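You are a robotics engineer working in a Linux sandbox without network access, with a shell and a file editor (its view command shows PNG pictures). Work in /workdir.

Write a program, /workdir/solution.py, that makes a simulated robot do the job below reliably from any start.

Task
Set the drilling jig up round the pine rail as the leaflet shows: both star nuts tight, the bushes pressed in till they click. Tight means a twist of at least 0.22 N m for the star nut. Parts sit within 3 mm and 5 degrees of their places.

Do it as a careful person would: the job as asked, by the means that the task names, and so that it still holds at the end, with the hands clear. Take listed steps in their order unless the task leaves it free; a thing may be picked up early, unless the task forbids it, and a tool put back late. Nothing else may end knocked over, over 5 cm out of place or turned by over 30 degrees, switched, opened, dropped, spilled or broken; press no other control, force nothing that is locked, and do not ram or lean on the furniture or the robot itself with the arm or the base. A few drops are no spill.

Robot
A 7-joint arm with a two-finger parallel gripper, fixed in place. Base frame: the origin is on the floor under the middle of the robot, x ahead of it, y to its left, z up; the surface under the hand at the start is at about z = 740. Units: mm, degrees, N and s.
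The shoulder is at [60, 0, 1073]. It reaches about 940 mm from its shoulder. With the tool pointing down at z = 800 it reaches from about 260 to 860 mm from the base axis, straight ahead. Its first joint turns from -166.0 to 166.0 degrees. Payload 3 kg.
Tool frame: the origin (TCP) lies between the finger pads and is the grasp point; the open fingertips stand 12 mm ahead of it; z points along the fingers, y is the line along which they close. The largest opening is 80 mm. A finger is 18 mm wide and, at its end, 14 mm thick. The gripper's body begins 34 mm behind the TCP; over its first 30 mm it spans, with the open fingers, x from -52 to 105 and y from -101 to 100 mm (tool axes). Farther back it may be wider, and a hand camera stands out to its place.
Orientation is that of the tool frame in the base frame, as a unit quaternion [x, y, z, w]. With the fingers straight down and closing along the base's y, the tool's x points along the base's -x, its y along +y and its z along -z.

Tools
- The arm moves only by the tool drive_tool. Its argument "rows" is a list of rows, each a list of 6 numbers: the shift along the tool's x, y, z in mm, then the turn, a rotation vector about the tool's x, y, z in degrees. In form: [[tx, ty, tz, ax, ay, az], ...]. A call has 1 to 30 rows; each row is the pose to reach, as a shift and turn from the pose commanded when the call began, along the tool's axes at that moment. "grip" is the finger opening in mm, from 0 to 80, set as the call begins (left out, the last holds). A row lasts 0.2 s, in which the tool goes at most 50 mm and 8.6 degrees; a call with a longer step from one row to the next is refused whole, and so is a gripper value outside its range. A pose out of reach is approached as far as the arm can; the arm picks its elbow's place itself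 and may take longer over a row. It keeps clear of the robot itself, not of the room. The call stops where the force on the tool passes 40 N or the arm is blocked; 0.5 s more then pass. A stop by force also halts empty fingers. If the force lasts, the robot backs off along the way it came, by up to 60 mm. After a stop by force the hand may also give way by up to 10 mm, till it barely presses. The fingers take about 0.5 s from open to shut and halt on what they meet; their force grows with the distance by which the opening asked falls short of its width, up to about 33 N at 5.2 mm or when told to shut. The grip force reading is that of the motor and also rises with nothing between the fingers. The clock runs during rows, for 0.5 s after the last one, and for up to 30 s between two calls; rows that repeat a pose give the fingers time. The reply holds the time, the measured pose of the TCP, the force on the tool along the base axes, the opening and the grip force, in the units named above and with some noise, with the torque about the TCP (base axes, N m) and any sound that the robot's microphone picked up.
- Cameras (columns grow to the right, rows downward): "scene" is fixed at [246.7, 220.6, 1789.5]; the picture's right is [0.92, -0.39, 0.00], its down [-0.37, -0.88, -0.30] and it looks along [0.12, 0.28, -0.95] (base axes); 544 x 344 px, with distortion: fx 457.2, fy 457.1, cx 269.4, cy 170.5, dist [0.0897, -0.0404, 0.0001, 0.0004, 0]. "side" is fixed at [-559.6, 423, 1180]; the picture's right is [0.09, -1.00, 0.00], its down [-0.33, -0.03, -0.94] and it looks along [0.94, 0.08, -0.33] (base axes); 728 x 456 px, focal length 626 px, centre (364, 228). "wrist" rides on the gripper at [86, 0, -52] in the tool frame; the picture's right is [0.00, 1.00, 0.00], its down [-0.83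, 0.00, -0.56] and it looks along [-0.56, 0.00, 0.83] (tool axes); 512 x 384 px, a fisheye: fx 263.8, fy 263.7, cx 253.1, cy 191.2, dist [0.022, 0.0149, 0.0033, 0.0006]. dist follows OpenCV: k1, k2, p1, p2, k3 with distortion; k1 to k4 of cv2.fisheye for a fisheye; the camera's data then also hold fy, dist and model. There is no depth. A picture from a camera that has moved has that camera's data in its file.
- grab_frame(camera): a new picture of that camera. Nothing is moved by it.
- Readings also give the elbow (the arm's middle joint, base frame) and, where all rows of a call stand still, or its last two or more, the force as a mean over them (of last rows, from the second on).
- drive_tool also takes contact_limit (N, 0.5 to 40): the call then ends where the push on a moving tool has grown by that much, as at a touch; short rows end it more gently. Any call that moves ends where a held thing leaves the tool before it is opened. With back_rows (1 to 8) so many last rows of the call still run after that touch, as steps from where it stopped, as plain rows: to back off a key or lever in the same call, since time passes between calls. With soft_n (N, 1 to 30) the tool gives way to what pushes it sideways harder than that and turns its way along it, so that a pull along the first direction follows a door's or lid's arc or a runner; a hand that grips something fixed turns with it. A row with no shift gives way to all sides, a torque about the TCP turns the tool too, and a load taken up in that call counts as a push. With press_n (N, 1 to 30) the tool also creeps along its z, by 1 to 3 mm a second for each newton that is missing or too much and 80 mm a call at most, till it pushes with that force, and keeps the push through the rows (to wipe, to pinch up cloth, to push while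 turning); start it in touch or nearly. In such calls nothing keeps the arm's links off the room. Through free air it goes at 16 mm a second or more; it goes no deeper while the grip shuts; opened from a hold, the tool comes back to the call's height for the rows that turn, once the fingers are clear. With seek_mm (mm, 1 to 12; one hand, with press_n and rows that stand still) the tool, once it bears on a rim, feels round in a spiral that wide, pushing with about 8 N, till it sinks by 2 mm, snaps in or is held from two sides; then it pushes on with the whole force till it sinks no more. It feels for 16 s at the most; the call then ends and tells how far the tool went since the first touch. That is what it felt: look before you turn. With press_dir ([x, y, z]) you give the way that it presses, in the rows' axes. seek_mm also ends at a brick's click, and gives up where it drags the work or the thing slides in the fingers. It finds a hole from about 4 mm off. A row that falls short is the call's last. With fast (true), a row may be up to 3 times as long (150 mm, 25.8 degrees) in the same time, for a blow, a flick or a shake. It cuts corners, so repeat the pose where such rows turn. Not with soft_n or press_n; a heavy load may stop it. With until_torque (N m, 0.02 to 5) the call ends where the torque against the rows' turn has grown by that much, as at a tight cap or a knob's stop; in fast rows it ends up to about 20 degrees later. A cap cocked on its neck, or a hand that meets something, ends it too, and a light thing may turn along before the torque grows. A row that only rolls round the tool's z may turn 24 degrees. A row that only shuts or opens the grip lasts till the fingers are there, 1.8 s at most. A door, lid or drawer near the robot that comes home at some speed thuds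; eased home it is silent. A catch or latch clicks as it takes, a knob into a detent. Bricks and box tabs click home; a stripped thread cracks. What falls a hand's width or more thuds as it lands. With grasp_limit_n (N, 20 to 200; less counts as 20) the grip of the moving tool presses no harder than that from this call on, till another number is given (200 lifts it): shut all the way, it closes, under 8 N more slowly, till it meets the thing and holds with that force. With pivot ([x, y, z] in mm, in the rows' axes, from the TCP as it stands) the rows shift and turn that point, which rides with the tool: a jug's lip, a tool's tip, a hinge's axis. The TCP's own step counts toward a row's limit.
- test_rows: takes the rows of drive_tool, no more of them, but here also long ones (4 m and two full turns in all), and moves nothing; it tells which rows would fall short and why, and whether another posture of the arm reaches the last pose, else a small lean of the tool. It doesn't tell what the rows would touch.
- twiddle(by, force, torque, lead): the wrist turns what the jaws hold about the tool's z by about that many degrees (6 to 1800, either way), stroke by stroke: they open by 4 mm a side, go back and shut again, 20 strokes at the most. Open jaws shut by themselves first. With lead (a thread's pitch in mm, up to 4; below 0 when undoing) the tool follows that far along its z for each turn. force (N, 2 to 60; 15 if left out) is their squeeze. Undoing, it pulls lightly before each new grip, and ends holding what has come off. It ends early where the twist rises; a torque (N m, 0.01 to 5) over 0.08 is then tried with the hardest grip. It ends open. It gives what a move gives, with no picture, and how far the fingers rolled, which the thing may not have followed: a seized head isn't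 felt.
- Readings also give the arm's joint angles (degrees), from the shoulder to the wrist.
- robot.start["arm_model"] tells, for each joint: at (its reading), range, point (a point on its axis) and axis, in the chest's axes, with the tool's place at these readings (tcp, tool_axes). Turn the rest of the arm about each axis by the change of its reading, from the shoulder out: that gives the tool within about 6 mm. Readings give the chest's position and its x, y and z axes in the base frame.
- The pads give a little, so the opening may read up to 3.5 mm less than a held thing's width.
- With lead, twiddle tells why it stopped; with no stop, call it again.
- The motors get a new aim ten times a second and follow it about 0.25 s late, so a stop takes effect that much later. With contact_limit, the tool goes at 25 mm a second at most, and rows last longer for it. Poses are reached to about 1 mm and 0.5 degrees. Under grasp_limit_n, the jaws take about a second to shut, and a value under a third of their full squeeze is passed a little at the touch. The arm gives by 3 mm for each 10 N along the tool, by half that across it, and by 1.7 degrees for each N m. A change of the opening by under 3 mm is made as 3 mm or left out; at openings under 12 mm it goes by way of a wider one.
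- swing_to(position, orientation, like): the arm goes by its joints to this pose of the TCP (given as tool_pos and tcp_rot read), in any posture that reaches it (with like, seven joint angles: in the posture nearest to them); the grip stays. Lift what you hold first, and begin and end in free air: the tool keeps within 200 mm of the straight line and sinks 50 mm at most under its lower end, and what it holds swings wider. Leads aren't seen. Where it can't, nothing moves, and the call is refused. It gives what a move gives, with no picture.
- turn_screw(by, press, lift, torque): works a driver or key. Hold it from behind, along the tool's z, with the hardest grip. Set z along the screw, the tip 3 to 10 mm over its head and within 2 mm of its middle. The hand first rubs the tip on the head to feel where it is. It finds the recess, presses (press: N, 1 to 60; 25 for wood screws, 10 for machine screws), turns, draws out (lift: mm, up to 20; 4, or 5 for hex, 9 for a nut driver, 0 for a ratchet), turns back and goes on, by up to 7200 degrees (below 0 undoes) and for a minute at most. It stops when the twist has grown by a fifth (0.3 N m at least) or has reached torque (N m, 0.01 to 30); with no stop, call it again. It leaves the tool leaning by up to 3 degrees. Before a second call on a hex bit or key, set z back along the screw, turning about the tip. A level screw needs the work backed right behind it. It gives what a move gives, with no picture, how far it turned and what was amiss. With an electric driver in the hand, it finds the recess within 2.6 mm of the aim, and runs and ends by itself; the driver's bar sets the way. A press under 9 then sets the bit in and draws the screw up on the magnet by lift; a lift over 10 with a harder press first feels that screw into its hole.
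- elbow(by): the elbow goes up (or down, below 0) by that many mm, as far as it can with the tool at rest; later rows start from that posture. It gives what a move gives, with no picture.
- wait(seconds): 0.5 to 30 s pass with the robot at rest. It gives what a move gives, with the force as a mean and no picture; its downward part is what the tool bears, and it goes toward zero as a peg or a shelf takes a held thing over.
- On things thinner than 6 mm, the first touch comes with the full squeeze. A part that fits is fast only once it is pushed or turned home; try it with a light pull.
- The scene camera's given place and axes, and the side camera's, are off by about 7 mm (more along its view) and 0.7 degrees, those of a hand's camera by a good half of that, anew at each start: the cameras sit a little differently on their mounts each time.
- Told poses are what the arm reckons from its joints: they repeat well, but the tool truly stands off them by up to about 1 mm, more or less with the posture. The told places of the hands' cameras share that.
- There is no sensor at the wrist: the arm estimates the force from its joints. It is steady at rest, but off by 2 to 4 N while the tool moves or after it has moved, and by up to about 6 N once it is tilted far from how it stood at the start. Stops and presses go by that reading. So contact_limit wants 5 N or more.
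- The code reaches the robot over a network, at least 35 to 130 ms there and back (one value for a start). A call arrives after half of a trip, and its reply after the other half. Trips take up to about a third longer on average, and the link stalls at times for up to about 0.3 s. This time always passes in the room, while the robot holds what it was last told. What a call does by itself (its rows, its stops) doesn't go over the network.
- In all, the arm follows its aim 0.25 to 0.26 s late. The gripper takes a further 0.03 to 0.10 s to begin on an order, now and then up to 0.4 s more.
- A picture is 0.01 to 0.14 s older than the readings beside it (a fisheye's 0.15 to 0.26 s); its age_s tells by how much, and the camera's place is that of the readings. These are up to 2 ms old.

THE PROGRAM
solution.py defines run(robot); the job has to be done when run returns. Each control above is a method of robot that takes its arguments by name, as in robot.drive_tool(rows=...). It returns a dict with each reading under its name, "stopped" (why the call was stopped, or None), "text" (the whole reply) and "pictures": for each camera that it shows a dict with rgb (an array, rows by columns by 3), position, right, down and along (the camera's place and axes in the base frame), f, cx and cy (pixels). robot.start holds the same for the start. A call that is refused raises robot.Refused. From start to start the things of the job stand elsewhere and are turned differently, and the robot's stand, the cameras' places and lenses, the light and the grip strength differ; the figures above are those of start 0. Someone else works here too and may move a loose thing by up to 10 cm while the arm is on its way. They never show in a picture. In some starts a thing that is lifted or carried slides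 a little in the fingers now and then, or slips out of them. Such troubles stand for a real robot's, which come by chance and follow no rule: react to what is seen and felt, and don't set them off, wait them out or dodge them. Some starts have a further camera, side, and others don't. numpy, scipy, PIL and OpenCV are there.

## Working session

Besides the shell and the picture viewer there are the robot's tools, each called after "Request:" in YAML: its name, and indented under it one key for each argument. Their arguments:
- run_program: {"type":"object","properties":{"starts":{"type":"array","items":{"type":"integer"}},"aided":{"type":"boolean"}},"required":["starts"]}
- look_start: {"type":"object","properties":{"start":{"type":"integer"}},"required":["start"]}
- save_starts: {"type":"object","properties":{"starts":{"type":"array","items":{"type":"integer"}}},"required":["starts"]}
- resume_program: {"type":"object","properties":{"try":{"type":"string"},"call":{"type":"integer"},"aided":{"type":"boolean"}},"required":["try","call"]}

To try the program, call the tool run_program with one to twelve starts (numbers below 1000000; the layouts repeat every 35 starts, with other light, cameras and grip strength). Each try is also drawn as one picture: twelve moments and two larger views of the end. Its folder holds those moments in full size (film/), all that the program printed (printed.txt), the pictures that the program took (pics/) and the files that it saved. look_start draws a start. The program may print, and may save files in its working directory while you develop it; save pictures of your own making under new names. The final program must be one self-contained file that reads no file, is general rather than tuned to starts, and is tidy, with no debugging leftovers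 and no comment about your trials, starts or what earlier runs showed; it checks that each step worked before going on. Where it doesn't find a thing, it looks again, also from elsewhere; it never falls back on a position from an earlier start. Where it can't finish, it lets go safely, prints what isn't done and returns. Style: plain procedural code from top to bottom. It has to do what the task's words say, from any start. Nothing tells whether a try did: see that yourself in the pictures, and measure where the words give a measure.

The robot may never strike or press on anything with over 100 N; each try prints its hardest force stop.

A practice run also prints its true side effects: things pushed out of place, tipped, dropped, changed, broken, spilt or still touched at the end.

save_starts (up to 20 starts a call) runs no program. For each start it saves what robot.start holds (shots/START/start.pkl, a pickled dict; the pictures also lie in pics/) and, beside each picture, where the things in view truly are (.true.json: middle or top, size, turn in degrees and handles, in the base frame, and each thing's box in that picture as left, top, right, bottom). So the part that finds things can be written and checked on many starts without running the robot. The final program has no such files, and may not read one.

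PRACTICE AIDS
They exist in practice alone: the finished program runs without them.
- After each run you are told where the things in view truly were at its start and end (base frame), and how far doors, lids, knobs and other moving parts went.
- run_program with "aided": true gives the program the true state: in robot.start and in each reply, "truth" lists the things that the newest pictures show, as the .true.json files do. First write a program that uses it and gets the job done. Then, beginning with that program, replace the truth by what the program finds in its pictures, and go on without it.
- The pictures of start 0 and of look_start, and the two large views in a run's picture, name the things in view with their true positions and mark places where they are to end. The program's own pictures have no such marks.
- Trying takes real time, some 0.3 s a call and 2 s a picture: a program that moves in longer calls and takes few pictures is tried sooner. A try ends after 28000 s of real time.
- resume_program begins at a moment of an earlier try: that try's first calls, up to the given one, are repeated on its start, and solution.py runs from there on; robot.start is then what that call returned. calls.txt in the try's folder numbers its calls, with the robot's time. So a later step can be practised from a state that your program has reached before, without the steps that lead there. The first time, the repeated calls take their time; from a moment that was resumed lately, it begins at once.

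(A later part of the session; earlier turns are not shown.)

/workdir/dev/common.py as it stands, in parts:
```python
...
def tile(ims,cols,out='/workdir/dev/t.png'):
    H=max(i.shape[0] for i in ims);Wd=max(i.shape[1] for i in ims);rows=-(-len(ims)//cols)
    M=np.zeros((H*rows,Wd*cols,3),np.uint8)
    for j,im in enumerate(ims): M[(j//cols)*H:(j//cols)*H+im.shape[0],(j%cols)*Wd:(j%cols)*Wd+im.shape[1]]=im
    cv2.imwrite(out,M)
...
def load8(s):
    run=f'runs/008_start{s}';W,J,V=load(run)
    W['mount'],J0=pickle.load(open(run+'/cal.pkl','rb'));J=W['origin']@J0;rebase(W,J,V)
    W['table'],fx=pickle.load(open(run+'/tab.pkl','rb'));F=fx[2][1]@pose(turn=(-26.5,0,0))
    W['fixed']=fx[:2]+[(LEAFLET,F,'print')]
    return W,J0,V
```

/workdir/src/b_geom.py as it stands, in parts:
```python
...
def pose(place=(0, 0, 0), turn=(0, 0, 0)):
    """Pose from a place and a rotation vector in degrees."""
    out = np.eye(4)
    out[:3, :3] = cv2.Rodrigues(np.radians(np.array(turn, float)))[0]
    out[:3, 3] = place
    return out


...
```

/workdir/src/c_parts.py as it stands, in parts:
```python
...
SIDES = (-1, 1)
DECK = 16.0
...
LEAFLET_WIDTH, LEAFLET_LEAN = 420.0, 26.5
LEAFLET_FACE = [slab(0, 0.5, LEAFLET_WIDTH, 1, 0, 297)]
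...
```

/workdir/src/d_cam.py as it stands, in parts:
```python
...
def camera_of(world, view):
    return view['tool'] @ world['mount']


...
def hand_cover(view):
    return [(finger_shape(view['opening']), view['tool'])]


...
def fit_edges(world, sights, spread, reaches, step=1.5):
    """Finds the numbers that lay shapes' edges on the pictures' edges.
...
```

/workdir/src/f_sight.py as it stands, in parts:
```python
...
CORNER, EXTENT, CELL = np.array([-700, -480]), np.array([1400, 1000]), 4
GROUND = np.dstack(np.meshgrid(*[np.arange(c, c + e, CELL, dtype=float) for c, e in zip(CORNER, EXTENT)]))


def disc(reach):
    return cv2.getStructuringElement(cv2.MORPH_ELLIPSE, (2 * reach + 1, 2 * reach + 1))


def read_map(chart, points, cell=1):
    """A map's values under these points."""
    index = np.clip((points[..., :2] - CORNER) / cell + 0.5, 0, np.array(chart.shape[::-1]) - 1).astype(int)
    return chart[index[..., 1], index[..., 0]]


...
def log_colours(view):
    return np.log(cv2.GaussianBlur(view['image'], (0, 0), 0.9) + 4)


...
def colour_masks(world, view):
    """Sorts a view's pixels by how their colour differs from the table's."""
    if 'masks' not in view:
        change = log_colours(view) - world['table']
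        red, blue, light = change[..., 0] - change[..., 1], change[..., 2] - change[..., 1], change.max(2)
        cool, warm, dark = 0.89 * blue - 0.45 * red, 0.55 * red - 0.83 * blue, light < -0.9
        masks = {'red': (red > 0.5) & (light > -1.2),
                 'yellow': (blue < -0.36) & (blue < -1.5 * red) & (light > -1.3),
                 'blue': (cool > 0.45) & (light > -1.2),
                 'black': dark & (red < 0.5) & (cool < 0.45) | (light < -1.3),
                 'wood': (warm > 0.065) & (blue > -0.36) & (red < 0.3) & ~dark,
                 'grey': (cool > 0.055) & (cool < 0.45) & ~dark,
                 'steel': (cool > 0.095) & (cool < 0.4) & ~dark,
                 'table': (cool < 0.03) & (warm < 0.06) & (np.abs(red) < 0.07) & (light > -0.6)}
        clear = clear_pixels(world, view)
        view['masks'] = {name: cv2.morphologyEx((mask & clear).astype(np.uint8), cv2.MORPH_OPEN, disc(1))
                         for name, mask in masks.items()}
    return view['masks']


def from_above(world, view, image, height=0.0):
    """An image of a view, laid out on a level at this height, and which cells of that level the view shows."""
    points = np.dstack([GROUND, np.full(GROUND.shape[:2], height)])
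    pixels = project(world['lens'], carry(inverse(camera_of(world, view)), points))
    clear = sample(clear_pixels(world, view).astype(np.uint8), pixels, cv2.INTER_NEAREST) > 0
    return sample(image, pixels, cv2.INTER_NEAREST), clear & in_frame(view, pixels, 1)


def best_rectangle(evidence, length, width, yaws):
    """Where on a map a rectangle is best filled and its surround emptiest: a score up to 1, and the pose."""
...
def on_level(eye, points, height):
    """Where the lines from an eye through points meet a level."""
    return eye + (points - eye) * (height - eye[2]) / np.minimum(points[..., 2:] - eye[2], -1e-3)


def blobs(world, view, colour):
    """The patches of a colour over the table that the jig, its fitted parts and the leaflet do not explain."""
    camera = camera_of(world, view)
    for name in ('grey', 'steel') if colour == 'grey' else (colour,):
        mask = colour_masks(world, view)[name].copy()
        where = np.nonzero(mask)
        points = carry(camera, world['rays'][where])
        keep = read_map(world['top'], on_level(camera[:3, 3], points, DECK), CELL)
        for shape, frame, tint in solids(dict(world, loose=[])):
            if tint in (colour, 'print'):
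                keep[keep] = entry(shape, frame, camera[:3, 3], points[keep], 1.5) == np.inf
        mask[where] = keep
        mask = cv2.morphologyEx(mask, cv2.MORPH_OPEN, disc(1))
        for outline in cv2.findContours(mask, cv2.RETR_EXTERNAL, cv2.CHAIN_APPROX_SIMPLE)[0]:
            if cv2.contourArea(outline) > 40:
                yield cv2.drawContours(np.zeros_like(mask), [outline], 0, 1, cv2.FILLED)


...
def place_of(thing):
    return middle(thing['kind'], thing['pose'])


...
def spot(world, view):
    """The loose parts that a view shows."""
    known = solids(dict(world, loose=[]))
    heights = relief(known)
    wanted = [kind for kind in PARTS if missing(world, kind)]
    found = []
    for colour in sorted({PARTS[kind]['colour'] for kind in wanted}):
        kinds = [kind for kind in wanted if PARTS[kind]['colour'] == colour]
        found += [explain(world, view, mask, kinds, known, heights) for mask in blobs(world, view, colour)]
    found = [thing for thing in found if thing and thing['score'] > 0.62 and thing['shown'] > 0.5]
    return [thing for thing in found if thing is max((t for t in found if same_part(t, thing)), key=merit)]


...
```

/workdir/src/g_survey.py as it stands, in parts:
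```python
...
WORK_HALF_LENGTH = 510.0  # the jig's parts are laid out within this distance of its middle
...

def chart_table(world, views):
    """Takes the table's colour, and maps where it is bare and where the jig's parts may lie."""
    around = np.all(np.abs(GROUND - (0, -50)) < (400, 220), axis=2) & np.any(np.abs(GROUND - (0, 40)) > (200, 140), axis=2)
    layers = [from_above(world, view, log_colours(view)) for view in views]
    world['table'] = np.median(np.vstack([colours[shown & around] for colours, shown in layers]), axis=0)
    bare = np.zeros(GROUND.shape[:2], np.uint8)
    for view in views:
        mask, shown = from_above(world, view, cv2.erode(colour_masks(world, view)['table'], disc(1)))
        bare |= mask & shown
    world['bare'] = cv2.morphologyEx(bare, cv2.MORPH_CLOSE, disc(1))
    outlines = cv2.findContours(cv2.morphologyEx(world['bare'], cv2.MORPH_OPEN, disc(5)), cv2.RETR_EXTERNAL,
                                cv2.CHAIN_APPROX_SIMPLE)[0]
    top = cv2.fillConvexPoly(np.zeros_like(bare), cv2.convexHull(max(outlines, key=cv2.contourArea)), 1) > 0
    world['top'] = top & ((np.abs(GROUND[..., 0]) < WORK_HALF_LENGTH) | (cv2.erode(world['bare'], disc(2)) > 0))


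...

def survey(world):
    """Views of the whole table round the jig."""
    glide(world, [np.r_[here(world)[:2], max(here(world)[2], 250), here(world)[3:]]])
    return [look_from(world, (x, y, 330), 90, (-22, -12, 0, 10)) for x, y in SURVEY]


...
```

```bash
cd /workdir && cat src/h_plan.py src/i_work.py dev/tail.py
```

```text
# ---------------------------------------------------------------- planning the hand's way

HOUSING = [slab(0, 0, 48, 202, -66, -44), slab(0, 0, 70, 206, -130, -62), slab(-32, 0, 44, 38, -75, -35),
           slab(58, 0, 80, 38, -85, -48), slab(92, 0, 30, 38, -95, -58)]
LEANS = (0, 10, -10, 20, -20, 30, -30, 35, -38, -45)
HOVER = 60.0
RAIL_GRIP = 31.0  # the rail is held this far from its middle, so that the fingers pass between the stops


def hand_points(opening):
    """Points all over the hand, in the tool's frame."""
    clouds = []
    for piece in finger_shape(opening) + HOUSING:
        low, high = np.r_[piece['at'] - piece['half'], piece['low']], np.r_[piece['at'] + piece['half'], piece['high']]
        step = 4.5 if piece['high'] > -30 else 8
        grid = np.stack(np.meshgrid(*[np.linspace(a, b, 2 + int((b - a) / step)) for a, b in zip(low, high)]), -1)
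        clouds.append(grid[np.any((grid == low) | (grid == high), axis=-1)])
    return np.vstack(clouds)


def clearance(heights, points):
    return np.min(points[:, 2] - read_map(heights, points))


def reachable(world, stance, heights):
    """Whether the arm reaches a stance with its wrist clear of everything."""
    angles = posture(world, stance)
    if angles is None:
        return False
    _, joints, axes = arm_chain(world, angles)
    spine = joints[5] + np.outer(np.linspace(-50, 110, 5), axes[5])
    belly = np.array([(0, 0, -58), (40, 0, -42), (-40, 0, -42), (0, 40, -42), (0, -40, -42)])
    return clearance(heights, (spine[:, None] + belly).reshape(-1, 3)) > 3


def holds(thing):
    """The ways to close the fingers on a part: heading, roll, width, grasp point and whether it can be fitted so."""
    kind, frame = thing['kind'], thing['pose']
    part, upright = PARTS[kind], frame[2, 2] > 0.97
    point = carry(frame, (0, 0, part['hold'] if upright else part['waist']))
    if not upright:
        point[2] = max(point[2], lowest(kind, frame) + 15)
    if kind in ROUND and abs(frame[2, 2]) > 0.97:
        for heading in bearing(frame[:3, 0]) + np.arange(0, 360, 60 if kind == 'nut' else 15):
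            yield heading, 0, SIZE[kind][1], point, upright
        return
    across = unit(np.cross(frame[:3, 2], (0, 0, 1))) if kind in ROUND else frame[:3, 0]
    for k, closing in enumerate((across, np.cross(frame[:3, 2], across), frame[:3, 2])):
        if abs(closing[2]) > 0.45 or SIZE[kind][k] > 60 or (kind in ROUND and k == 1):
            continue
        centred = point + closing * (closing @ (place_of(thing) - point))
        for side in SIDES:
            heading, roll = bearing(side * closing) - 90, np.degrees(np.arcsin(side * closing[2]))
            back = -pose(turn=(0, 0, heading))[:3, 0]
            back = unit(frame[:3, 0] * (frame[:3, 0] @ back)) if SIZE[kind][0] > 100 else back
            fitting = {'rail': RAIL_GRIP}.get(kind, 0)
            for shift in {'rail': (RAIL_GRIP, 0, -30, 60, -60), 'plate': (0, 30, -30), 'pad': (0, 7, -7)}.get(kind, (0,)):
                for extra in (0, 3, -3, 6, -6, 9, -9) if SIZE[kind][0] > 100 else (0,):
                    direct = upright and k == 1 and shift == fitting and abs(extra) < 4
                    yield heading, roll + extra, SIZE[kind][k], centred + shift * back, direct


def righting(kind, held):
    """The lean of the hand at which a held part stands the right way up, as far as a lean can do that."""
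    up = held[:3, 2]
    lean = np.degrees(np.arctan2(-up[0], -up[2]))
    return lean if kind in HEADED else wrap(lean, 180)


def rest_lean(kind, held, lean):
    """The lean to put a held part down with, and how many more regrasps it will need after that."""
    wanted = righting(kind, held)
    best = np.clip(wanted, min(LEANS), max(LEANS) - 3)
    if abs(held[1, 2]) < 0.5 and abs(wanted - best) < 20:
        return best, 0
    if abs(held[1, 2]) < 0.5 and abs(wrap(wanted - lean)) > 135:
        best = max((min(LEANS), max(LEANS) - 3), key=lambda end: abs(end - lean))
        return (best, 1) if abs(best - lean) > 65 else (lean, 2)
    return np.clip(lean, min(LEANS), max(LEANS) - 3), 1


def plan_grasp(world, thing):
    """The handiest grasp of a part that the arm reaches and that touches nothing else."""
    kind = thing['kind']
    heights = relief(solids(world))
    others = relief(solids(world, thing))
    charts = {margin: np.maximum(heights, cv2.dilate(others, disc(margin))) for margin in (2, 7)}
    unknown = (cv2.erode(1 - world['bare'], disc(2)) > 0) & (cv2.dilate(heights, disc(12))[::CELL, ::CELL] == 0)
    poses = [thing['pose']]
    if kind in ROUND and kind not in HEADED and thing['pose'][2, 2] < 0.97:
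        poses.append(nudged(kind, thing['pose'], 0, 180 * thing['pose'][:3, 0]))
    options = []
    for frame in poses:
        for heading, roll, width, point, direct in holds(dict(thing, pose=frame)):
            for lean in LEANS:
                stance = np.r_[point, heading, lean, roll]
                held = inverse(hand_pose(stance)) @ frame
                cost = (0.8 * abs(lean) * (frame[2, 2] > 0.97) + 3 * np.degrees(np.arccos(min(1, np.abs(held[1, :3]).max())))
                        * (kind not in ROUND) + 0.3 * np.linalg.norm((point - place_of(thing))[:2])
                        + 0.05 * abs(twist(world, stance) - 30) + 0.1 * min(abs(wrap(heading - here(world)[3])), 30))
                if not (direct and lean == 0):
                    put, regrasps = rest_lean(kind, held, lean)
                    cost += 100 + 80 * regrasps + abs(righting(kind, held) - put) * (regrasps == 0)
                    cost += 0.5 * abs(lean) * (regrasps > 0)
                for margin, spare in ((7, 18), (2, 10), (2, 7)):
                    options.append({'cost': cost + 3 * (18 - spare), 'stance': stance, 'pose': frame, 'margin': margin,
                                    'opening': min(80, round(width + spare)), 'width': width, 'direct': direct and lean == 0})
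    hands = {opening: hand_points(opening) for opening in {option['opening'] for option in options}}
    best = None
    for option in sorted(options, key=lambda option: option['cost']):
        if best and option['cost'] > best['cost']:
            break
        points = carry(hand_pose(option['stance']), hands[option['opening']])
        rise = max(0.0, 1 - clearance(charts[option['margin']], points))
        option['cost'] += 4 * rise + 150 * read_map(unknown, points, CELL).mean()
        option['stance'] = raised(option['stance'], rise)
        if rise < (2.1 if kind in ('pad', 'plate') else 5) and (not best or option['cost'] < best['cost']) \
                and reachable(world, option['stance'], charts[7]):
            best = option
    return best


def plan_rest(world, lean):
    """A stance that puts the held part down on bare table, where it can be taken up again with ease."""
    kind, held = world['held']['kind'], world['held']['pose']
    heights = cv2.dilate(relief(solids(world)), disc(10))
    crowded = cv2.dilate(heights[::CELL, ::CELL], disc(6)) > 0
    free = (cv2.erode(world['bare'] & world['top'], disc(9), borderValue=0) > 0) & ~crowded
    hand = hand_points(world['opening'] + 16)
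    spots = GROUND[::5, ::5][free[::5, ::5]]
    costs = np.abs(radius(world, spots) - 660) + 0.4 * np.linalg.norm(spots - here(world)[:2], axis=1)
    costs += 0.5 * np.maximum(spots[:, 1] - 100, 0) + np.maximum(np.abs(spots[:, 0]) - 360, 0)
    turns = (90, 60, 120, -90) if abs(held[1, 2]) > 0.7 else (0, 180, 30, -30, 150, 60, -60, 90, -90)
    for turn, spot_cost in ((turn, limit) for limit in (250, 1e4) for turn in turns):
        for place in spots[np.argsort(costs)][np.sort(costs) < spot_cost]:
            stance = np.r_[place, 0, azimuth(world, place) + turn, lean, world['held']['roll']]
            part, points = carry(hand_pose(stance) @ held, POINTS[kind]), carry(hand_pose(stance), hand)
            stance[2] = max(-part[:, 2].min(), 1 - points[:, 2].min())
            if read_map(free, part, CELL).all() and clearance(heights, points + (0, 0, stance[2])) > 0.5 \
                    and reachable(world, stance, heights):
                return stance
    return None


def travel(world, goal, grip=None):
    """Takes the hand, and what it holds, over all that stands in the way to a stance."""
    start = here(world)
    heights = cv2.dilate(relief(solids(world)), disc(12))
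    points = hand_points(max(world['opening'], grip or 0))[::2]
    if world['held']:
        points = np.vstack([points, carry(world['held']['pose'], POINTS[world['held']['kind']])])
    routes = []
    for level in (0, 100, 120, 150, 190, 240, 300):
        ends = [raised(stance, max(0, level - stance[2])) for stance in (start, goal)]
        between = np.r_[(start[:2] + goal[:2]) * (0.35, 0) + (0, -60), max(ends[0][2], ends[1][2]), 120, 0, 0]
        routes += [(level, ends), (level + 75, [ends[0], between, ends[1]])]
    for _, route in sorted(routes, key=lambda item: item[0]):
        rows = [row for a, b in zip(route, route[1:]) for row in leg(world, a, b, 15)]
        if all(clearance(heights, carry(hand_pose(row), points)) > 12 for row in rows) \
                and all(reachable(world, row, heights) for row in rows[3:-2:5]):
            break
    route = [stance for stance, last in zip(route + [goal], [start] + route) if np.abs(stance - last).max() > 0.5]
    arrived = glide(world, route or [goal], **({} if grip is None else {'grip': grip}))
    if not world['reading']['stopped']:
        tidy_elbow(world)
        arrived = arrived or glide(world, [goal])
    return arrived


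# ---------------------------------------------------------------- handling the parts

# What is fitted, in the leaflet's order: the part, its seat and the heading of the hand there.
STEPS = ([('pad', (s * PAD_X, 0, DECK), 90) for s in SIDES] + [('stop', (x, y, DECK), 90) for x, y in STOP_PLACES]
         + [('sleeve', (s * STUD_X, 0, DECK), 90) for s in SIDES] + [('rail', (0, 0, 28), 180), ('plate', (0, 0, 48), 180)]
         + [('nut', (s * STUD_X, 0, 58), 90) for s in SIDES] + [('bush', (s * BUSH_X, 0, 49), 90 - s * 90) for s in SIDES])
PROUD = {'nut': 7.5, 'bush': 1.5}  # how far these stand over their seats before they are screwed down or pressed in
LOWEST_BY_STUD = STUD_TOP - 34 + 1.2  # the least height of the tool with its body over a stud
TRIES = [(0, 0), (0, 0.9), (0, -0.9), (0.9, 0), (-0.9, 0), (1.2, 1.3), (-1.2, -1.3), (-1.2, 1.3), (1.2, -1.3)]


def holding(world):
    """Whether the part is still between the fingers."""
    held = world['held']
    if held and not (abs(world['opening'] - held['width']) < 4.5 and 'left' not in (world['reading']['stopped'] or '')):
        print('The', held['kind'], 'has slipped out of the fingers.')
        world['lost'], world['held'] = here(world)[:2], None
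        note(world, world['robot'].wait(seconds=2))
        rise_clear(world)
    return world['held'] is not None


def rise_clear(world, rise=HOVER):
    glide(world, [raised(here(world), rise)], pace=15)


def let_go(world, spare=10):
    """Opens the fingers and takes the hand up. The part is then counted as loose where it was left."""
    held, world['held'] = world['held'], None
    thing = {'kind': held['kind'], 'pose': world['tool'] @ held['pose'], 'score': 0.7, 'shown': 1, 'distance': 300}
    stand(world, 3, grip=min(80, world['opening'] + spare))
    rise_clear(world)
    world['loose'].append(thing)
    world['lost'] = here(world)[:2]
    return thing


def measure_hold(world, wide):
    """Fits the held part's pose in the fingers to a new picture. Tells whether the part was made out."""
    held = world['held']
    kind, view = held['kind'], look(world)
    centre = carry(held['pose'], (0, 0, SIZE[kind][2] / 2)) * (0, 1, 1)
    fits = []
    for spread, slide, pitch in [(0.12, 0, 0), (1, 0, 0)] + [(1, z, a) for z, a in ((4, 0), (-4, 0), (0, 10), (0, -10))] * wide:
        def placing(numbers):
            shift, turn = numbers[:3] + (0, 0, slide), numbers[3:] + (0, pitch, 0)
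            return pose(centre + shift, turn) @ pose(-centre) @ held['pose']
        sight = (view, PARTS[kind]['shape'], lambda numbers: view['tool'] @ placing(numbers), hand_cover(view))
        numbers, share, _ = fit_edges(world, [sight], [3, 0.3, 3 * spread, 0.3, 6 * spread, 0.3], [8, 5, 3, 2, 2], 1.0)
        fits.append((share + 0.06 * (spread < 1), placing(numbers)))
    share, held['pose'] = max(fits, key=lambda fit: fit[0])
    return share > 0.45


def pick_up(world, thing):
    """Looks at a part from just over it, grips it and lifts it. Returns the grasp, or None."""
    kind, looked = thing['kind'], False
    for _ in range(5):
        grasp = plan_grasp(world, thing)
        if grasp is None:
            forget(world, thing)
            return None
        stance, hover = grasp['stance'], raised(grasp['stance'], HOVER)
        if looked and gap(world, hand_pose(hover)) < 16:
            break
        travel(world, hover, grasp['opening'])
        near = [other for other in take_in(world, look(world))
                if other['kind'] == kind and np.linalg.norm(place_of(other) - place_of(thing)) < 130]
        if not near:
            forget(world, thing)
            world['lost'] = place_of(thing)[:2]
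            return None
        thing, looked = min(near, key=lambda other: np.linalg.norm(place_of(other) - place_of(thing))), True
    else:
        return None
    glide(world, [raised(stance, 40)], pace=15, grip=grasp['opening'])
    forget(world, thing)
    world['lost'] = place_of(thing)[:2]
    if not glide(world, [stance], pace=5, contact_limit=8) and here(world)[2] > stance[2] + 2:
        rise_clear(world)
        return None
    settle(world, stance)
    stand(world, 4, grip=0)
    held = inverse(world['tool']) @ grasp['pose']
    if abs(held[2, 2]) > 0.7 and kind in ROUND:
        held = held @ pose(turn=(0, 0, bearing(inverse(held)[:3, :3] @ (-1, 0, 0))))
    elif grasp['direct'] and held[0, 0] > 0:
        held = held @ pose(turn=(0, 0, 180))
    held[1, 3] -= middle(kind, held)[1]
    world['held'] = {'kind': kind, 'pose': held, 'width': world['opening'], 'roll': stance[5]}
    if abs(world['opening'] - grasp['width']) > 5 or not measure_hold(world, False):
        forget(world, let_go(world, grasp['opening'] - world['opening'] + 8))
        return None
    rise_clear(world, 30)
    return grasp if holding(world) else None


def put_down(world, lean):
    """Puts the held part on bare table, turning it toward upright."""
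    kind = world['held']['kind']
    stance = plan_rest(world, rest_lean(kind, world['held']['pose'], lean)[0])
    if stance is None:
        stance = plan_rest(world, lean)
    if stance is None:
        stance = raised(here(world), -lowest(kind, world['tool'] @ world['held']['pose']))
    travel(world, raised(stance, 35))
    if holding(world):
        glide(world, [raised(stance, -0.5)], pace=4, contact_limit=6)
    if holding(world):
        let_go(world, 16)


def seat_stance(world, seat, aside=(0, 0)):
    """The stance that brings the held part on to its seat."""
    kind, place, heading = seat
    frame = pose(np.add(place, (*aside, PROUD.get(kind, 0))), (0, 0, heading))
    return stance_of(frame @ inverse(world['held']['pose']))


def insert(world, seat):
    """Takes the held part over its seat and lowers it on to it, feeling for the way in. Tells whether it went in."""
    kind = seat[0]
    above = PARTS[kind]['rise'] + 5
    travel(world, raised(seat_stance(world, seat), above + 5))
    if not holding(world) or not measure_hold(world, True):
        return False
    for aside in TRIES if kind == 'pad' else TRIES[:3]:
        stance = seat_stance(world, seat, aside)
        if abs(stance[4]) > 12 or abs(stance[2] - seat[1][2] - PROUD.get(kind, 0) - PARTS[kind]['hold']) > 5:
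            return False
        glide(world, [raised(stance, above)], pace=6)
        settle(world, raised(stance, above))
        end = raised(stance, max(-1.0, LOWEST_BY_STUD - stance[2]) if kind == 'pad' else -1.0)
        glide(world, [end], pace=3, contact_limit=6)
        if holding(world) and kind != 'pad' and here(world)[2] > stance[2] + 1.5:
            stand(world, press_n=10, seek_mm=2.5, press_dir=[float(value) for value in -world['tool'][2, :3]])
        if not holding(world):
            return False
        if here(world)[2] < max(end[2] + 1.2, stance[2] + (2.2 if kind in PROUD else 1.6)):
            return True
        glide(world, [np.r_[here(world)[:2], stance[2] + above, stance[3:]]], pace=6)
        if not holding(world) or not measure_hold(world, True):
            return False
    return False


def tighten(world, seat):
    """Spins a nut down its stud, then turns it on till the twist is well over what the leaflet asks."""
    robot, level = world['robot'], seat[1][2] + PARTS['nut']['hold']
    for _ in range(7):
        if not note(world, robot.twiddle(by=1800, torque=0.3, lead=1.25))['stopped']:
            tidy_elbow(world)
            continue
        heading = min(here(world)[3] + np.arange(0, 360, 60), key=lambda heading: abs(wrap(heading - seat[2] - 30)))
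        glide(world, [np.r_[seat[1][:2], level, heading, 0, 0]], grip=56)
        width = stand(world, 4, grip=0)['gripper_width']
        twists, forced = [], False
        while width > 30 and len(twists) < 50 and not forced and not (len(twists) > 11 and np.mean(twists[-8:]) > 0.4):
            reply = note(world, robot.drive_tool(rows=[[0, 0, 0, 0, 0, 1.0]] * 2))
            twists.append(reply['torque'][2])
            forced = len(twists) > 8 and reply['gripper_width'] > width + 0.7
        stand(world, 3, grip=56)
        if width < 30 or (len(twists) < 50 and np.mean(twists[-8:]) > 0.25):
            return width > 30
    return False


def press_home(world, seat):
    """Presses a bush in with the shut fingertips till it clicks."""
    top = np.r_[np.add(seat[1], (0, 0, SIZE['bush'][2] + 12)), seat[2], 0, 0]
    for _ in range(3):
        if 'snap' in world['heard'] or 'click' in world['heard']:
            return True
        glide(world, [raised(top, 20)], pace=15, grip=0)
        glide(world, [raised(top, -3)], pace=3, contact_limit=6)
        pressed = 0.0
        while pressed < 24 and not ('snap' in world['heard'] or 'click' in world['heard']):
            step = 2.0 if world['reading']['ft_force'][2] < 16 else 1.0
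            pressed += step
            if note(world, world['robot'].drive_tool(rows=[[0, 0, step, 0, 0, 0]] * 2))['stopped']:
                break
        glide(world, [raised(top, 40)], pace=10)
    return 'snap' in world['heard'] or 'click' in world['heard']


def seated(world, seat, proud=0.0):
    """Looks at a seat. Returns the pose of the part that is on it or near it, if any, and whether it is home."""
    kind, place, heading = seat
    frame = pose(np.add(place, (0, 0, proud)), (0, 0, heading))
    travel(world, np.r_[np.add(place, (0, 0, PARTS[kind]['hold'] + HOVER)), heading, 0, 0], 70)
    view, known = look(world), solids(dict(world, loose=[]))
    fits = []
    for rise, yaw in [(rise, yaw) for rise in (0, 4, 8) for yaw in ((0, 20, 40) if kind == 'nut' else (0,))]:
        def placing(numbers):
            return nudged(kind, frame, numbers[:3] + (0, 0, rise), numbers[3:] + (0, 0, yaw))
        numbers, share, _ = fit_edges(world, [(view, PARTS[kind]['shape'], placing, covers_of(view, known))],
                                      [0.6, 0.6, 3, 1, 1, 10 if kind == 'nut' else 2], [5, 3, 2, 2])
        fits.append((share + 0.05 * (rise == 0), placing(numbers)))
    share, found = max(fits, key=lambda fit: fit[0])
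    colour = colour_share(world, view, kind, found, known)
    if share < 0.5 or (colour is not None and colour < 0.35):
        return None, False
    miss = middle(kind, found) - middle(kind, frame)
    return found, np.linalg.norm(miss[:2]) < 2.4 and abs(miss[2]) < 2 and found[2, 2] > np.cos(np.radians(4))


def search(world, kind):
    """Looks for a part: round the place where it was last, then over the whole table."""
    place = world.pop('lost', None)
    if place is not None:
        for heading in (90, 170, 10):
            for lean in (-15, 0, 15):
                ahead = pose(turn=(0, 0, heading))[:2, 0]
                stance = camera_stance(world, np.r_[place - (110 + 4 * lean) * ahead, 230], heading, lean)
                if reachable(world, stance, relief(solids(world))):
                    travel(world, stance, 80)
                    take_in(world, look(world))
                    break
            if sum(thing['kind'] == kind for thing in world['loose']) >= missing(world, kind):
                return
    for view in survey(world):
        take_in(world, view)


def choose(world, seat):
    """The loose part to fit next: of those most surely seen, the one that is easiest to take."""
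    kind = seat[0]
    if sum(thing['kind'] == kind for thing in world['loose']) < missing(world, kind):
        search(world, kind)
    things = sorted((thing for thing in world['loose'] if thing['kind'] == kind), key=merit, reverse=True)
    plans = [(plan_grasp(world, thing), thing) for thing in things[:missing(world, kind)]]
    costs = [(plan['cost'] + 0.05 * np.linalg.norm(place_of(thing) - here(world)[:3]), thing) for plan, thing in plans if plan]
    return min(costs, key=lambda item: item[0])[1] if costs else None


def fit_part(world, seat):
    """Does one step of the leaflet for one seat, trying again after mishaps. Tells whether it is done."""
    kind, in_vain = seat[0], 0
    for _ in range(12):
        thing = choose(world, seat)
        if thing is None:
            in_vain += 1
            if in_vain > 2:
                return False
            world['loose'] = [other for other in world['loose'] if other['kind'] != kind]
            continue
        grasp = pick_up(world, thing)
        if grasp is None:
            continue
        world['heard'] = ''
        if not (grasp['direct'] and insert(world, seat)):
            if world['held']:
                put_down(world, grasp['stance'][4])
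            continue
        done = kind != 'nut' or tighten(world, seat)
        forget(world, let_go(world))
        if kind == 'bush':
            done = seated(world, seat, PROUD[kind])[1] and press_home(world, seat)
        found, home = seated(world, seat)
        if done and home:
            world['fitted'].append({'kind': kind, 'pose': found})
            world.pop('lost', None)
            return True
        if found is not None:
            world['loose'].append({'kind': kind, 'pose': found, 'score': 0.9, 'shown': 1, 'distance': 150})
    return False


def run(robot):
    world = begin(robot)
    left = list(STEPS)
    try:
        if take_stock(world):
            while left and fit_part(world, left[0]):
                left.pop(0)
        else:
            print('The jig was not found.')
        if world['held']:
            put_down(world, here(world)[4])
        glide(world, [raised(here(world), max(0, 220 - here(world)[2]))], grip=80)
    except robot.Refused as refusal:
        print('The robot refused a move:', refusal)
    print('Not done: ' + ', '.join(seat[0] for seat in left) + '.' if left else 'The jig is set up.')


# ================= development tail
import pickle, time as _time, traceback as _tb
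_run = run
def _show(t): return f"{t['kind']}{place_of(t).round(1).tolist()} up{t['pose'][2,2]:.2f} yaw{bearing(t['pose'][:3,0]):.0f} s{t.get('score',0):.2f}"
_LOG = []
_OUT = []
def _say(*a):
    _OUT.append(' '.join(str(x) for x in a))
def _wrap(name, after):
    f = globals()[name]
    def g(world, *a, **k):
        pre = dict(held=world['held'] and dict(world['held']))
        r = f(world, *a, **k)
        s = after(world, a, r, pre)
        if s is not None: _say(f"[{len(_LOG)} {world['reading']['time']:.0f}s] {name}:", s)
        return r
    globals()[name] = g
def _r(x, n=1): return np.round(np.array(x, float), n).tolist()
def _hold(w, a, r, pre):
    h0, h1 = pre['held']['pose'], w['held']['pose']; k = w['held']['kind']
    return f"{r} d{_r(middle(k,h1)-middle(k,h0))} turn{_r(turn_of(h1@inverse(h0)))} open {w['opening']}"
_wrap('calibrate', lambda w, a, r, p: f"share {r:.2f} mount {_r(w['mount'][:3,3])} z0 {inverse(w['origin'])[2,3]:.1f}")
_wrap('find_leaflet', lambda w, a, r, p: f"{_r(r[:2,3],0)} {bearing(r[:3,0]):.0f}")
_wrap('take_stock', lambda w, a, r, p: f"{r} " + '; '.join(_show(t) for t in w['loose']))
_wrap('measure_hold', _hold)
_wrap('pick_up', lambda w, a, r, p: _show(a[0]) + (' FAILED' if r is None else f" -> {_r(r['stance'])} direct={r['direct']} m{r['margin']} cost {r['cost']:.0f}"))
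_wrap('put_down', lambda w, a, r, p: f"{_r(here(w))}")
_wrap('insert', lambda w, a, r, p: f"{r} " + (f"off {_r(here(w)-seat_stance(w,a[0]))}" if w['held'] else 'LOST'))
_wrap('tighten', lambda w, a, r, p: f"{r} {_r(here(w))}")
_wrap('press_home', lambda w, a, r, p: f"{r}")
_wrap('search', lambda w, a, r, p: '; '.join(_show(t) for t in w['loose'] if t['kind'] == a[0]))
_wrap('seated', lambda w, a, r, p: f"{a[0][0]} {r[1]} " + ('NONE' if r[0] is None else f"{_r(r[0][:3,3]-a[0][1])} tilt {np.degrees(np.arccos(min(1,r[0][2,2]))):.1f}"))
_wrap('travel', lambda w, a, r, p: None if r else f"SHORT of {_r(a[0])} at {_r(here(w))}")
class _Robot:
    def __init__(s, robot): s.r = robot; s.start = robot.start; s.Refused = robot.Refused
    def __getattr__(s, name):
        def call(**k):
            r = getattr(s.r, name)(**k)
            _LOG.append((name, k, r))
            st = r.get('stopped')
            if (st and 'as much as was asked' not in st and 'twist at' not in st) or r.get('heard'): _say(f"[{len(_LOG)}]   {name} {(st or '')[:90]} {r.get('heard') or ''}")
            return r
        return call
def run(robot):
    t0 = _time.process_time()
    try: _run(_Robot(robot))
    except Exception: _say(_tb.format_exc()); print('CRASH')
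    finally:
        if not hasattr(robot, 'replay'):
            pickle.dump((robot.start, _LOG), open('replay.pkl', 'wb'))
            open('trace.txt', 'w').write('\n'.join(_OUT) + f'\ncpu {_time.process_time()-t0:.0f}\n')
```

```bash
cd /workdir && cat dev/p5.py dev/common.py; ls runs; ls shots | head -50
```

```text
exec(open('dev/common.py').read())
for s in (0,4,16,24,26,32):
    W,J,V=load(f'runs/008_start{s}');J0=inverse(W['origin'])@J
    rebase(W,J@pose((6,-8,0),(0,0,2)),V);t0=time.time()
    sh=calibrate(W,V[1:7],V[7:]);M,J1=pickle.load(open(f'runs/008_start{s}/cal.pkl','rb'))
    print(s,round(sh,2),(W['origin']@J1)[:3,3].round(1),turn_of(W['origin']@J1).round(2),(inverse(M)@W['mount'])[:3,3].round(1),turn_of(inverse(M)@W['mount']).round(2))
    chart_table(W,V[1:7]);F=find_leaflet(W,V[1:7]);print('  ',F[:2,3].round(),round(time.time()-t0,1))
    W['fixed'] = [(BASE + TABS, np.eye(4), 'grey'), (RACKS, np.eye(4), 'table'),(LEAFLET, F, 'print')]
    for v in V[1:]: take_in(W,v)
    T=[(KN[t['name']],carry(W['origin'],t['centre']),t) for t in truth(s) if t['name'] in KN]
    out=[]
    for k,c,t in T:
        m=[x for x in W['loose'] if x['kind']==k and np.linalg.norm(middle(k,x['pose'])-c)<15]
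        if not m: print('   MISSING',k,c.round())
        else:
            x=m[0];x['ok']=1;out.append(f"{k}:{np.linalg.norm(middle(k,x['pose'])-c):.1f}/{x['score']:.2f}"+('' if x['pose'][2,2]>.9 else 'LYING'))
    print('  ',*out,round(time.time()-t0,1))
    for x in W['loose']:
        if 'ok' not in x: print('   EXTRA',show(x))
    for x in W['loose']:
        t0=time.time();g=plan_grasp(W,x)
        if not g or not g['direct'] or g['margin']<7: print('   plan',show(x),int(radius(W,place_of(x))),g and (g['stance'].round().tolist(),g['direct'],g['margin'],int(g['cost'])),round(time.time()-t0,1))
import glob,pickle,sys,time,json
exec(''.join(open(f).read() for f in sorted(glob.glob('/workdir/src/*.py'))))
KN={'rest pad':'pad','round locating stop':'stop','pine rail blank':'rail','spacer sleeve':'sleeve','drill plate':'plate','drill bush':'bush','star nut':'nut'}
class Fake:
    def __init__(s,st): s.start=st
def load(run):
    st,J,log=pickle.load(open(run+'/log.pkl','rb'));W=begin(Fake(st))
    V=[dict(make_view(W,p,r['gripper_width']),tag=t,reading=r) for t,p,r in log]
    return W,W['origin']@J,V
def truth(s):
    th={}
    for c in ('scene','wrist','side'):
        try:
            for t in json.load(open(f'/workdir/shots/{s%35}/pics/000_{c}.true.json'))['things']: th[(t['name'],tuple(t['centre']))]=t
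        except FileNotFoundError: pass
    return list(th.values())
def draw(W,view,items,c=None,half=40,z=6,covers=()):
    u=project(W['lens'],carry(inverse(camera_of(W,view)),c)).astype(int) if c is not None else np.array([256,192])
    hw,hh=(half,half) if c is not None else (256,192)
    im=cv2.getRectSubPix(view['image'],(2*hw+1,2*hh+1),(float(u[0]),float(u[1])))
    g=np.percentile(view['image'],98)
    im=cv2.resize((255*(np.clip(im[:,:,::-1]/g/1.1,0,1))**.75).astype(np.uint8),None,fx=z,fy=z,interpolation=cv2.INTER_CUBIC)
    for sh,F in items:
        X,px,n,o=seen_edges(W,view,sh,F,hand_cover(view) if covers==() else covers,1.5)
        for q,oo in zip(px,o): cv2.circle(im,tuple(((q-u+[hw+.5,hh+.5])*z).astype(int)),1 if z>3 else 0,(0,0,255) if oo else (0,255,0),-1)
    return im
def tile(ims,cols,out='/workdir/dev/t.png'):
    H=max(i.shape[0] for i in ims);Wd=max(i.shape[1] for i in ims);rows=-(-len(ims)//cols)
    M=np.zeros((H*rows,Wd*cols,3),np.uint8)
    for j,im in enumerate(ims): M[(j//cols)*H:(j//cols)*H+im.shape[0],(j%cols)*Wd:(j%cols)*Wd+im.shape[1]]=im
    cv2.imwrite(out,M)
def show(t): return f"{t['kind']}{middle(t['kind'],t['pose']).round(1).tolist()} up{t['pose'][2,2]:.2f} yaw{bearing(t['pose'][:3,0]):.0f} s{t.get('score',0):.2f} v{t.get('shown',0):.2f} d{t.get('distance',0):.0f}"
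COL={'red':(0,0,255),'yellow':(0,220,255),'blue':(200,80,0),'black':(90,0,90),'wood':(40,110,190),'grey':(255,255,0),'table':(90,90,90)}
def maskpic(W,v):
    M=colour_masks(W,v);im=np.zeros(v['image'].shape,np.uint8)
    for k in COL: im[M[k]>0]=COL[k]
    return im
def load8(s):
    run=f'runs/008_start{s}';W,J,V=load(run)
    W['mount'],J0=pickle.load(open(run+'/cal.pkl','rb'));J=W['origin']@J0;rebase(W,J,V)
    W['table'],fx=pickle.load(open(run+'/tab.pkl','rb'));F=fx[2][1]@pose(turn=(-26.5,0,0))
    W['fixed']=fx[:2]+[(LEAFLET,F,'print')]
    return W,J0,V
002_start1
004_start2
005_start2
006_start2
007_start2
008_start0
008_start16
008_start24
008_start26
008_start32
008_start4
009_start26
010_start26
011_start26
012_start26
013_start26
014_start26
015_start26
016_start26
017_start26
0
1
10
11
12
13
14
15
16
17
18
19
2
20
21
22
23
24
25
26
27
28
29
3
30
31
32
33
34
35
36
37
38
39
4
5
6
7
8
9
```

View /workdir/start0/pics/000_scene.png

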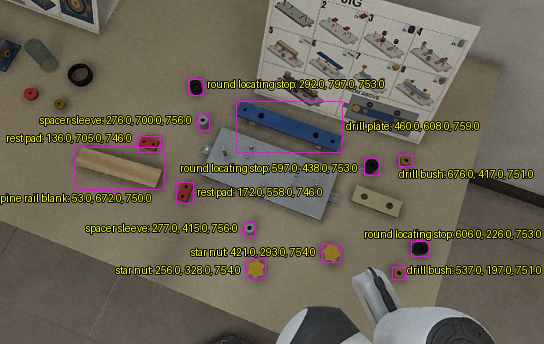

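```bash
cd /workdir && cat > dev/p6.py <<'E'
exec(open('dev/common.py').read())
ims=[]
for s in (0,4,16,24,26,32):
    W,J0,V=load8(s)
    far=V[1:7]
    around = np.all(np.abs(GROUND - (0, -50)) < (400, 220), axis=2) & np.any(np.abs(GROUND - (0, 40)) > (200, 140), axis=2)
    layers = [from_above(W, view, log_colours(view)) for view in far]
    W['table'] = np.median(np.vstack([colours[shown & around] for colours, shown in layers]), axis=0)
    best=np.full(GROUND.shape[:2],1e9);rgb=np.zeros(GROUND.shape[:2]+(3,))
    for v,(c,sh) in zip(far,layers):
        d=np.linalg.norm(GROUND-camera_of(W,v)[:2,3]-(0,40),axis=2)+1e9*~sh
        rgb[d<best]=(c-W['table'])[d<best];best=np.minimum(best,d)
    cool=rgb@[-0.45,-0.44,0.89]
    a=np.clip(150*np.exp(rgb),0,255).astype(np.uint8)[::-1,:,::-1]
    b=cv2.applyColorMap(np.clip((cool+0.04)/0.16*255,0,255).astype(np.uint8),cv2.COLORMAP_JET)[::-1]
    ims.append(np.hstack([a,b]))
tile(ims,2)
E
python3 dev/p6.py
```

```text
(no output)
```

View /workdir/dev/t.png

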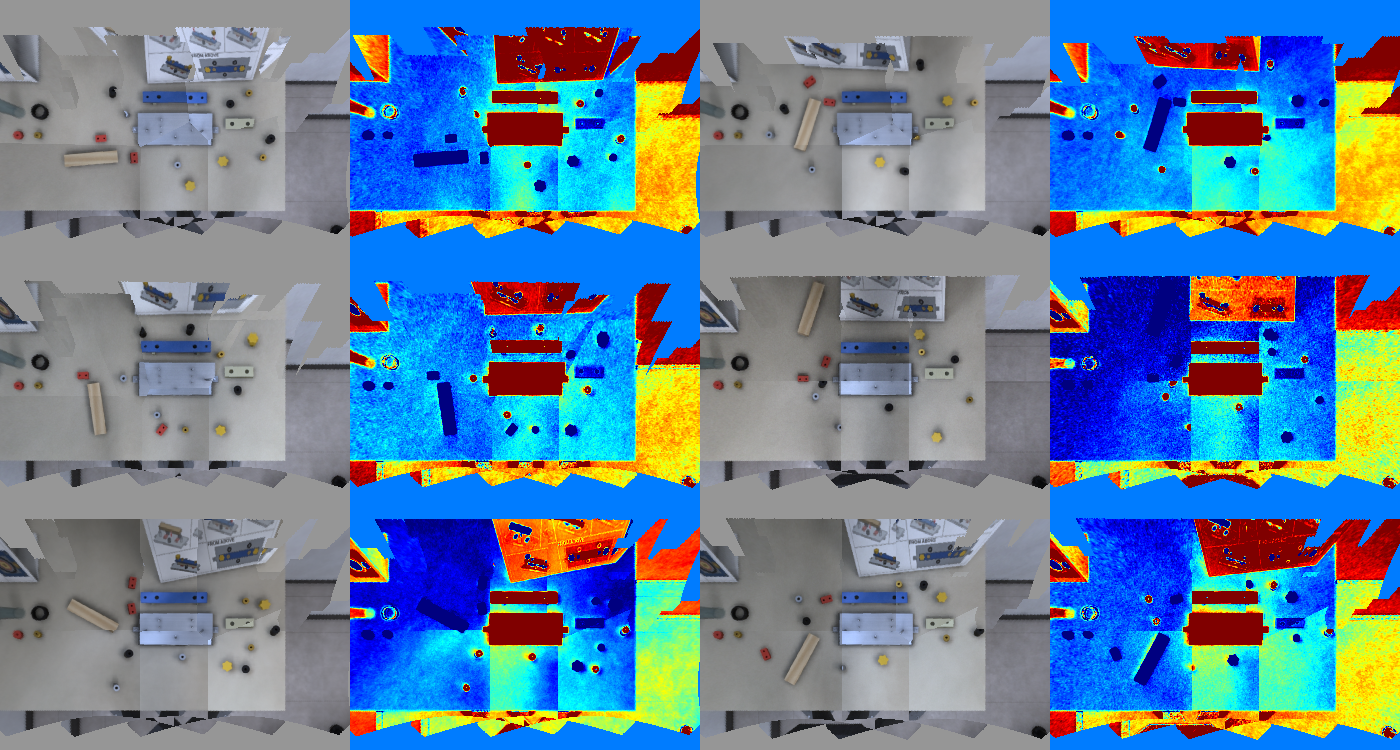

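```bash
cd /workdir && python3 - <<'E'
import re
p='src/g_survey.py';s=open(p).read()
a=s.index('def chart_table');b=s.index('def survey(')
s=s[:a]+'''def table_edge(profile, steps):
    """The first place, going out along a profile of tints, where the table gives way to the floor."""
    rise = profile[4:] - profile[:-4]
    found = np.nonzero((rise > 0.025) & (np.abs(steps[2:-2]) > 200))[0]
    return steps[2 + found[0] + rise[found[0]:found[0] + 5].argmax()] if len(found) else steps[-1]


def chart_table(world, views):
    """Takes the table's colour, and maps its top, where that is bare, and where the jig's parts may lie."""
    x, y = GROUND[..., 0], GROUND[..., 1]
    around = (np.abs(x) < 400) & (np.abs(y + 50) < 220) & ((np.abs(x) > 200) | (y < -100))
    layers = [from_above(world, view, log_colours(view)) for view in views]
    world['table'] = np.median(np.vstack([colours[shown & around] for colours, shown in layers]), axis=0)
    tint = np.min([np.where(shown, (colours - world['table']) @ COOL, 1) for colours, shown in layers], axis=0)
    across = np.median(tint[(y[:, 0] > -280) & (y[:, 0] < -80)], axis=0)
    along = np.median(tint[:, np.abs(x[0]) < 400], axis=1)
    left, right = (table_edge(across[s * x[0] > 0][::s], x[0][s * x[0] > 0][::s]) for s in SIDES)
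    front = table_edge(along[y[:, 0] < 0][::-1], y[:, 0][y[:, 0] < 0][::-1])
    world['top'] = ((x > left + 8) & (x < right - 8) & (y > front + 8)).astype(np.uint8)
    bare = np.zeros_like(world['top'])
    for view in views:
        mask, shown = from_above(world, view, cv2.erode(colour_masks(world, view)['table'], disc(1)))
        bare |= mask & shown
    world['bare'] = cv2.morphologyEx(bare, cv2.MORPH_CLOSE, disc(1))
    world['ours'] = world['top'] & ((np.abs(x) < WORK_HALF_LENGTH) | (cv2.erode(world['bare'], disc(5)) > 0))


def find_leaflet(world, views):
    """The leaflet's pose, from the table that it hides and the edges of its paper."""
    behind = world['top'] * (GROUND[..., 1] > 160) * (GROUND[..., 1] < 400)
    foot = best_rectangle((1 - 2.0 * world['bare']) * behind, LEAFLET_WIDTH, 80, range(-24, 25, 2))[1]
    papers = []
    for view in views:
        cool = np.clip((log_colours(view) - world['table']) @ COOL, -0.01, 0.08)
        papers.append(dict(view, image=np.dstack([600 * cool] * 3).astype(np.float32), grain=3))
    fits = []
    for aside in (0, -24, 24):
        def placing(numbers):
            turned = foot @ pose((aside + numbers[0], numbers[1] - 38, 0), (0, 0, numbers[2]))
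            return turned @ pose(turn=(-LEAFLET_LEAN, 0, 0))
        sights = [(view, LEAFLET_FACE, placing, hand_cover(view)) for view in papers]
        numbers, share, _ = fit_edges(world, sights, [15, 8, 3], [12, 8, 5, 3, 2, 2], 5)
        fits.append((share, placing(numbers)))
    return max(fits, key=lambda fit: fit[0])[1]


'''+s[b:]
open(p,'w').write(s)
p='src/f_sight.py';s=open(p).read()
s=s.replace("""zip(CORNER, EXTENT)]))
""","""zip(CORNER, EXTENT)]))
COOL = np.array([-0.45, -0.44, 0.89])  # weighs the logarithms of red, green and blue into a bluish tint
""")
s=s.replace("cool, warm, dark = 0.89 * blue - 0.45 * red,","cool, warm, dark = change @ COOL,")
s=s.replace("(cool < 0.03) & (warm","(cool < 0.045) & (warm")
s=s.replace("on_level(camera[:3, 3], points, DECK), CELL)\n","on_level(camera[:3, 3], points, DECK), CELL) > 0\n")
s=s.replace("""    found = [thing for thing in found if thing and thing['score'] > 0.62 and thing['shown'] > 0.5]
""","""    found = [thing for thing in found if thing and thing['score'] > 0.62 and thing['shown'] > 0.5
             and read_map(world['ours'], place_of(thing), CELL)]
""")
open(p,'w').write(s)
E
sed -i "s/print('  ',F\[:2,3\].round(),round(time.time()-t0,1))/print('  ',F[:2,3].round(),round(bearing(F[:3,0])),'top',GROUND[W['top']>0].min(0),GROUND[W['top']>0].max(0),round(time.time()-t0,1))/" dev/p5.py; python3 dev/p5.py
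```

```text
0 0.95 [-0.   0.   0.1] [0.   0.   0.27] [ 0.7 -0.2  0.1] [-0.03 -0.19  0.21]
   [ 97. 191.] 2 top [-688. -312.] [428. 516.] 0.8
   pad:1.5/0.97 pad:2.1/0.92 stop:1.1/0.89 stop:0.6/0.99 stop:2.4/0.98 rail:1.6/0.99 sleeve:2.7/0.94 sleeve:1.2/0.97 plate:2.4/1.01 bush:0.9/0.95 bush:1.8/0.83 nut:0.5/0.96 nut:0.3/0.94 7.6
   plan stop[-253.5, 139.3, 13.5] up1.00 yaw0 s0.98 v1.00 d356 831 ([-254.0, 139.0, 21.0, 150.0, 20.0, 0.0], False, 7, 119) 0.3
   plan plate[-1.1, 123.0, 19.0] up1.00 yaw180 s1.01 v0.68 d166 727 ([-1.0, 123.0, 28.0, -180.0, 0.0, -9.0], False, 7, 132) 0.1
4 0.93 [-0.  -0.  -0.2] [0.   0.   0.11] [ 0.2  0.5 -0.2] [ 0.13 -0.05  0.09]
   [-74. 241.] -3 top [-688. -312.] [428. 516.] 0.8
   MISSING stop [-360.   74.   13.]
   pad:0.7/0.97 pad:2.1/0.91 stop:3.5/0.97 stop:1.3/0.97 rail:0.6/0.99 sleeve:0.7/0.88 sleeve:2.4/0.95 plate:1.4/1.02 bush:2.1/0.89LYING bush:2.7/0.90 nut:1.7/0.97 nut:2.3/1.01 7.1
   plan stop[180.2, 249.8, 13.5] up1.00 yaw0 s0.97 v1.00 d376 838 ([180.0, 250.0, 21.0, 135.0, 30.0, 0.0], False, 2, 151) 0.2
   plan pad[-262.4, 183.9, 6.0] up1.00 yaw-140 s0.91 v1.00 d451 874 ([-258.0, 179.0, 17.0, -50.0, -30.0, 0.0], False, 7, 137) 0.2
   plan bush[168.7, -31.4, 11.8] up0.00 yaw-7 s0.89 v1.00 d265 557 None 0.1
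16 0.95 [ 0.  -0.  -0.5] [0.   0.   0.03] [ 0.4  0.3 -0.5] [ 0.03 -0.1   0.01]
   [ 44. 261.] 1 top [-288. -312.] [428. 516.] 0.8
   MISSING pad [-368.   16.    5.]
   MISSING rail [-313. -116.    9.]
   pad:1.9/0.99 stop:1.1/0.99 stop:3.1/0.91 stop:2.3/1.00 sleeve:1.7/0.93 sleeve:2.2/0.92 plate:1.3/1.01 bush:2.1/0.96 bush:1.6/0.99 nut:2.7/0.95 nut:2.7/0.93 6.9
   plan nut[308.1, 141.3, 14.0] up1.00 yaw55 s0.93 v1.00 d473 822 ([308.0, 141.0, 26.0, 55.0, 10.0, 0.0], False, 7, 111) 0.1
   plan stop[54.4, 191.3, 13.5] up1.00 yaw0 s0.99 v1.00 d260 830 ([54.0, 191.0, 21.0, 90.0, 10.0, 0.0], False, 7, 112) 0.2
   plan stop[-132.7, 181.4, 13.5] up1.00 yaw0 s1.00 v0.72 d242 839 ([-133.0, 181.0, 21.0, 135.0, 20.0, 0.0], False, 7, 119) 0.3
24 0.95 [-0.  -0.  -0.2] [ 0.    0.   -0.09] [-0.5  0.4 -0.2] [ 0.1   0.11 -0.06]
   [ 66. 233.] -1 top [-688. -312.] [428. 516.] 0.8
   MISSING sleeve [-242.  -75.   16.]
   pad:1.0/0.94 pad:0.9/0.97 stop:1.7/0.93 stop:1.4/1.00 stop:1.6/0.98 rail:1.7/0.97 sleeve:2.2/0.90 plate:0.5/1.02 bush:2.3/0.91 bush:1.0/0.96 nut:1.9/0.96 nut:0.4/0.96 6.7
   EXTRA sleeve[70.1, 69.8, 11.9] up0.00 yaw-104 s0.68 v0.70 d379
   plan rail[-259.8, 271.9, 10.0] up1.00 yaw72 s0.97 v0.59 d465 836 ([-260.0, 272.0, 17.0, 72.0, 20.0, 0.0], False, 7, 121) 0.2
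   plan sleeve[70.1, 69.8, 11.9] up0.00 yaw-104 s0.68 v0.70 d379 595 None 0.1
26 0.92 [ 0.  -0.1 -0.3] [ 0.    0.   -0.23] [ 0.1  0.5 -0.2] [ 0.11 -0.01 -0.24]
   [148. 226.] 11 top [-688. -312.] [428. 516.] 0.8
   pad:2.2/0.94 pad:1.4/0.98 stop:1.6/0.94 stop:1.0/0.94 stop:1.2/0.98 rail:1.5/0.94 sleeve:1.3/0.94 sleeve:0.6/0.85 plate:0.8/1.01 bush:2.1/0.97 bush:1.9/0.85 nut:1.6/0.98 nut:2.1/0.94 6.8
   EXTRA sleeve[-54.6, 62.7, 27.9] up0.00 yaw-53 s0.66 v0.61 d201
   plan sleeve[-54.6, 62.7, 27.9] up0.00 yaw-53 s0.66 v0.61 d201 603 ([-52.0, 65.0, 33.0, -143.0, 30.0, 0.0], np.False_, 2, 154) 0.1
32 0.96 [ 0.  -0.   0.1] [0.   0.   0.11] [0.1 0.5 0.1] [ 0.15 -0.04  0.1 ]
   [143. 232.] 6 top [-324. -316.] [428. 516.] 0.8
   MISSING pad [-434. -100.    6.]
   pad:1.6/0.99 stop:0.7/0.96 stop:0.7/0.95 stop:2.9/0.98 rail:7.8/0.89 sleeve:0.5/0.91 sleeve:2.3/0.87 plate:0.7/1.02 bush:0.7/0.96 bush:1.4/0.86 nut:1.2/0.97 nut:1.3/0.95 7.3
   EXTRA sleeve[-156.5, -41.9, 11.9] up0.00 yaw-172 s0.76 v0.67 d370
   EXTRA sleeve[-53.4, 78.2, 11.9] up0.00 yaw-88 s0.77 v0.96 d227
   plan sleeve[-156.5, -41.9, 11.9] up0.00 yaw-172 s0.76 v0.67 d370 480 None 0.1
   plan sleeve[-53.4, 78.2, 11.9] up0.00 yaw-88 s0.77 v0.96 d227 606 ([-53.0, 78.0, 15.0, -268.0, 0.0, 0.0], np.False_, 2, 205) 0.1
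```

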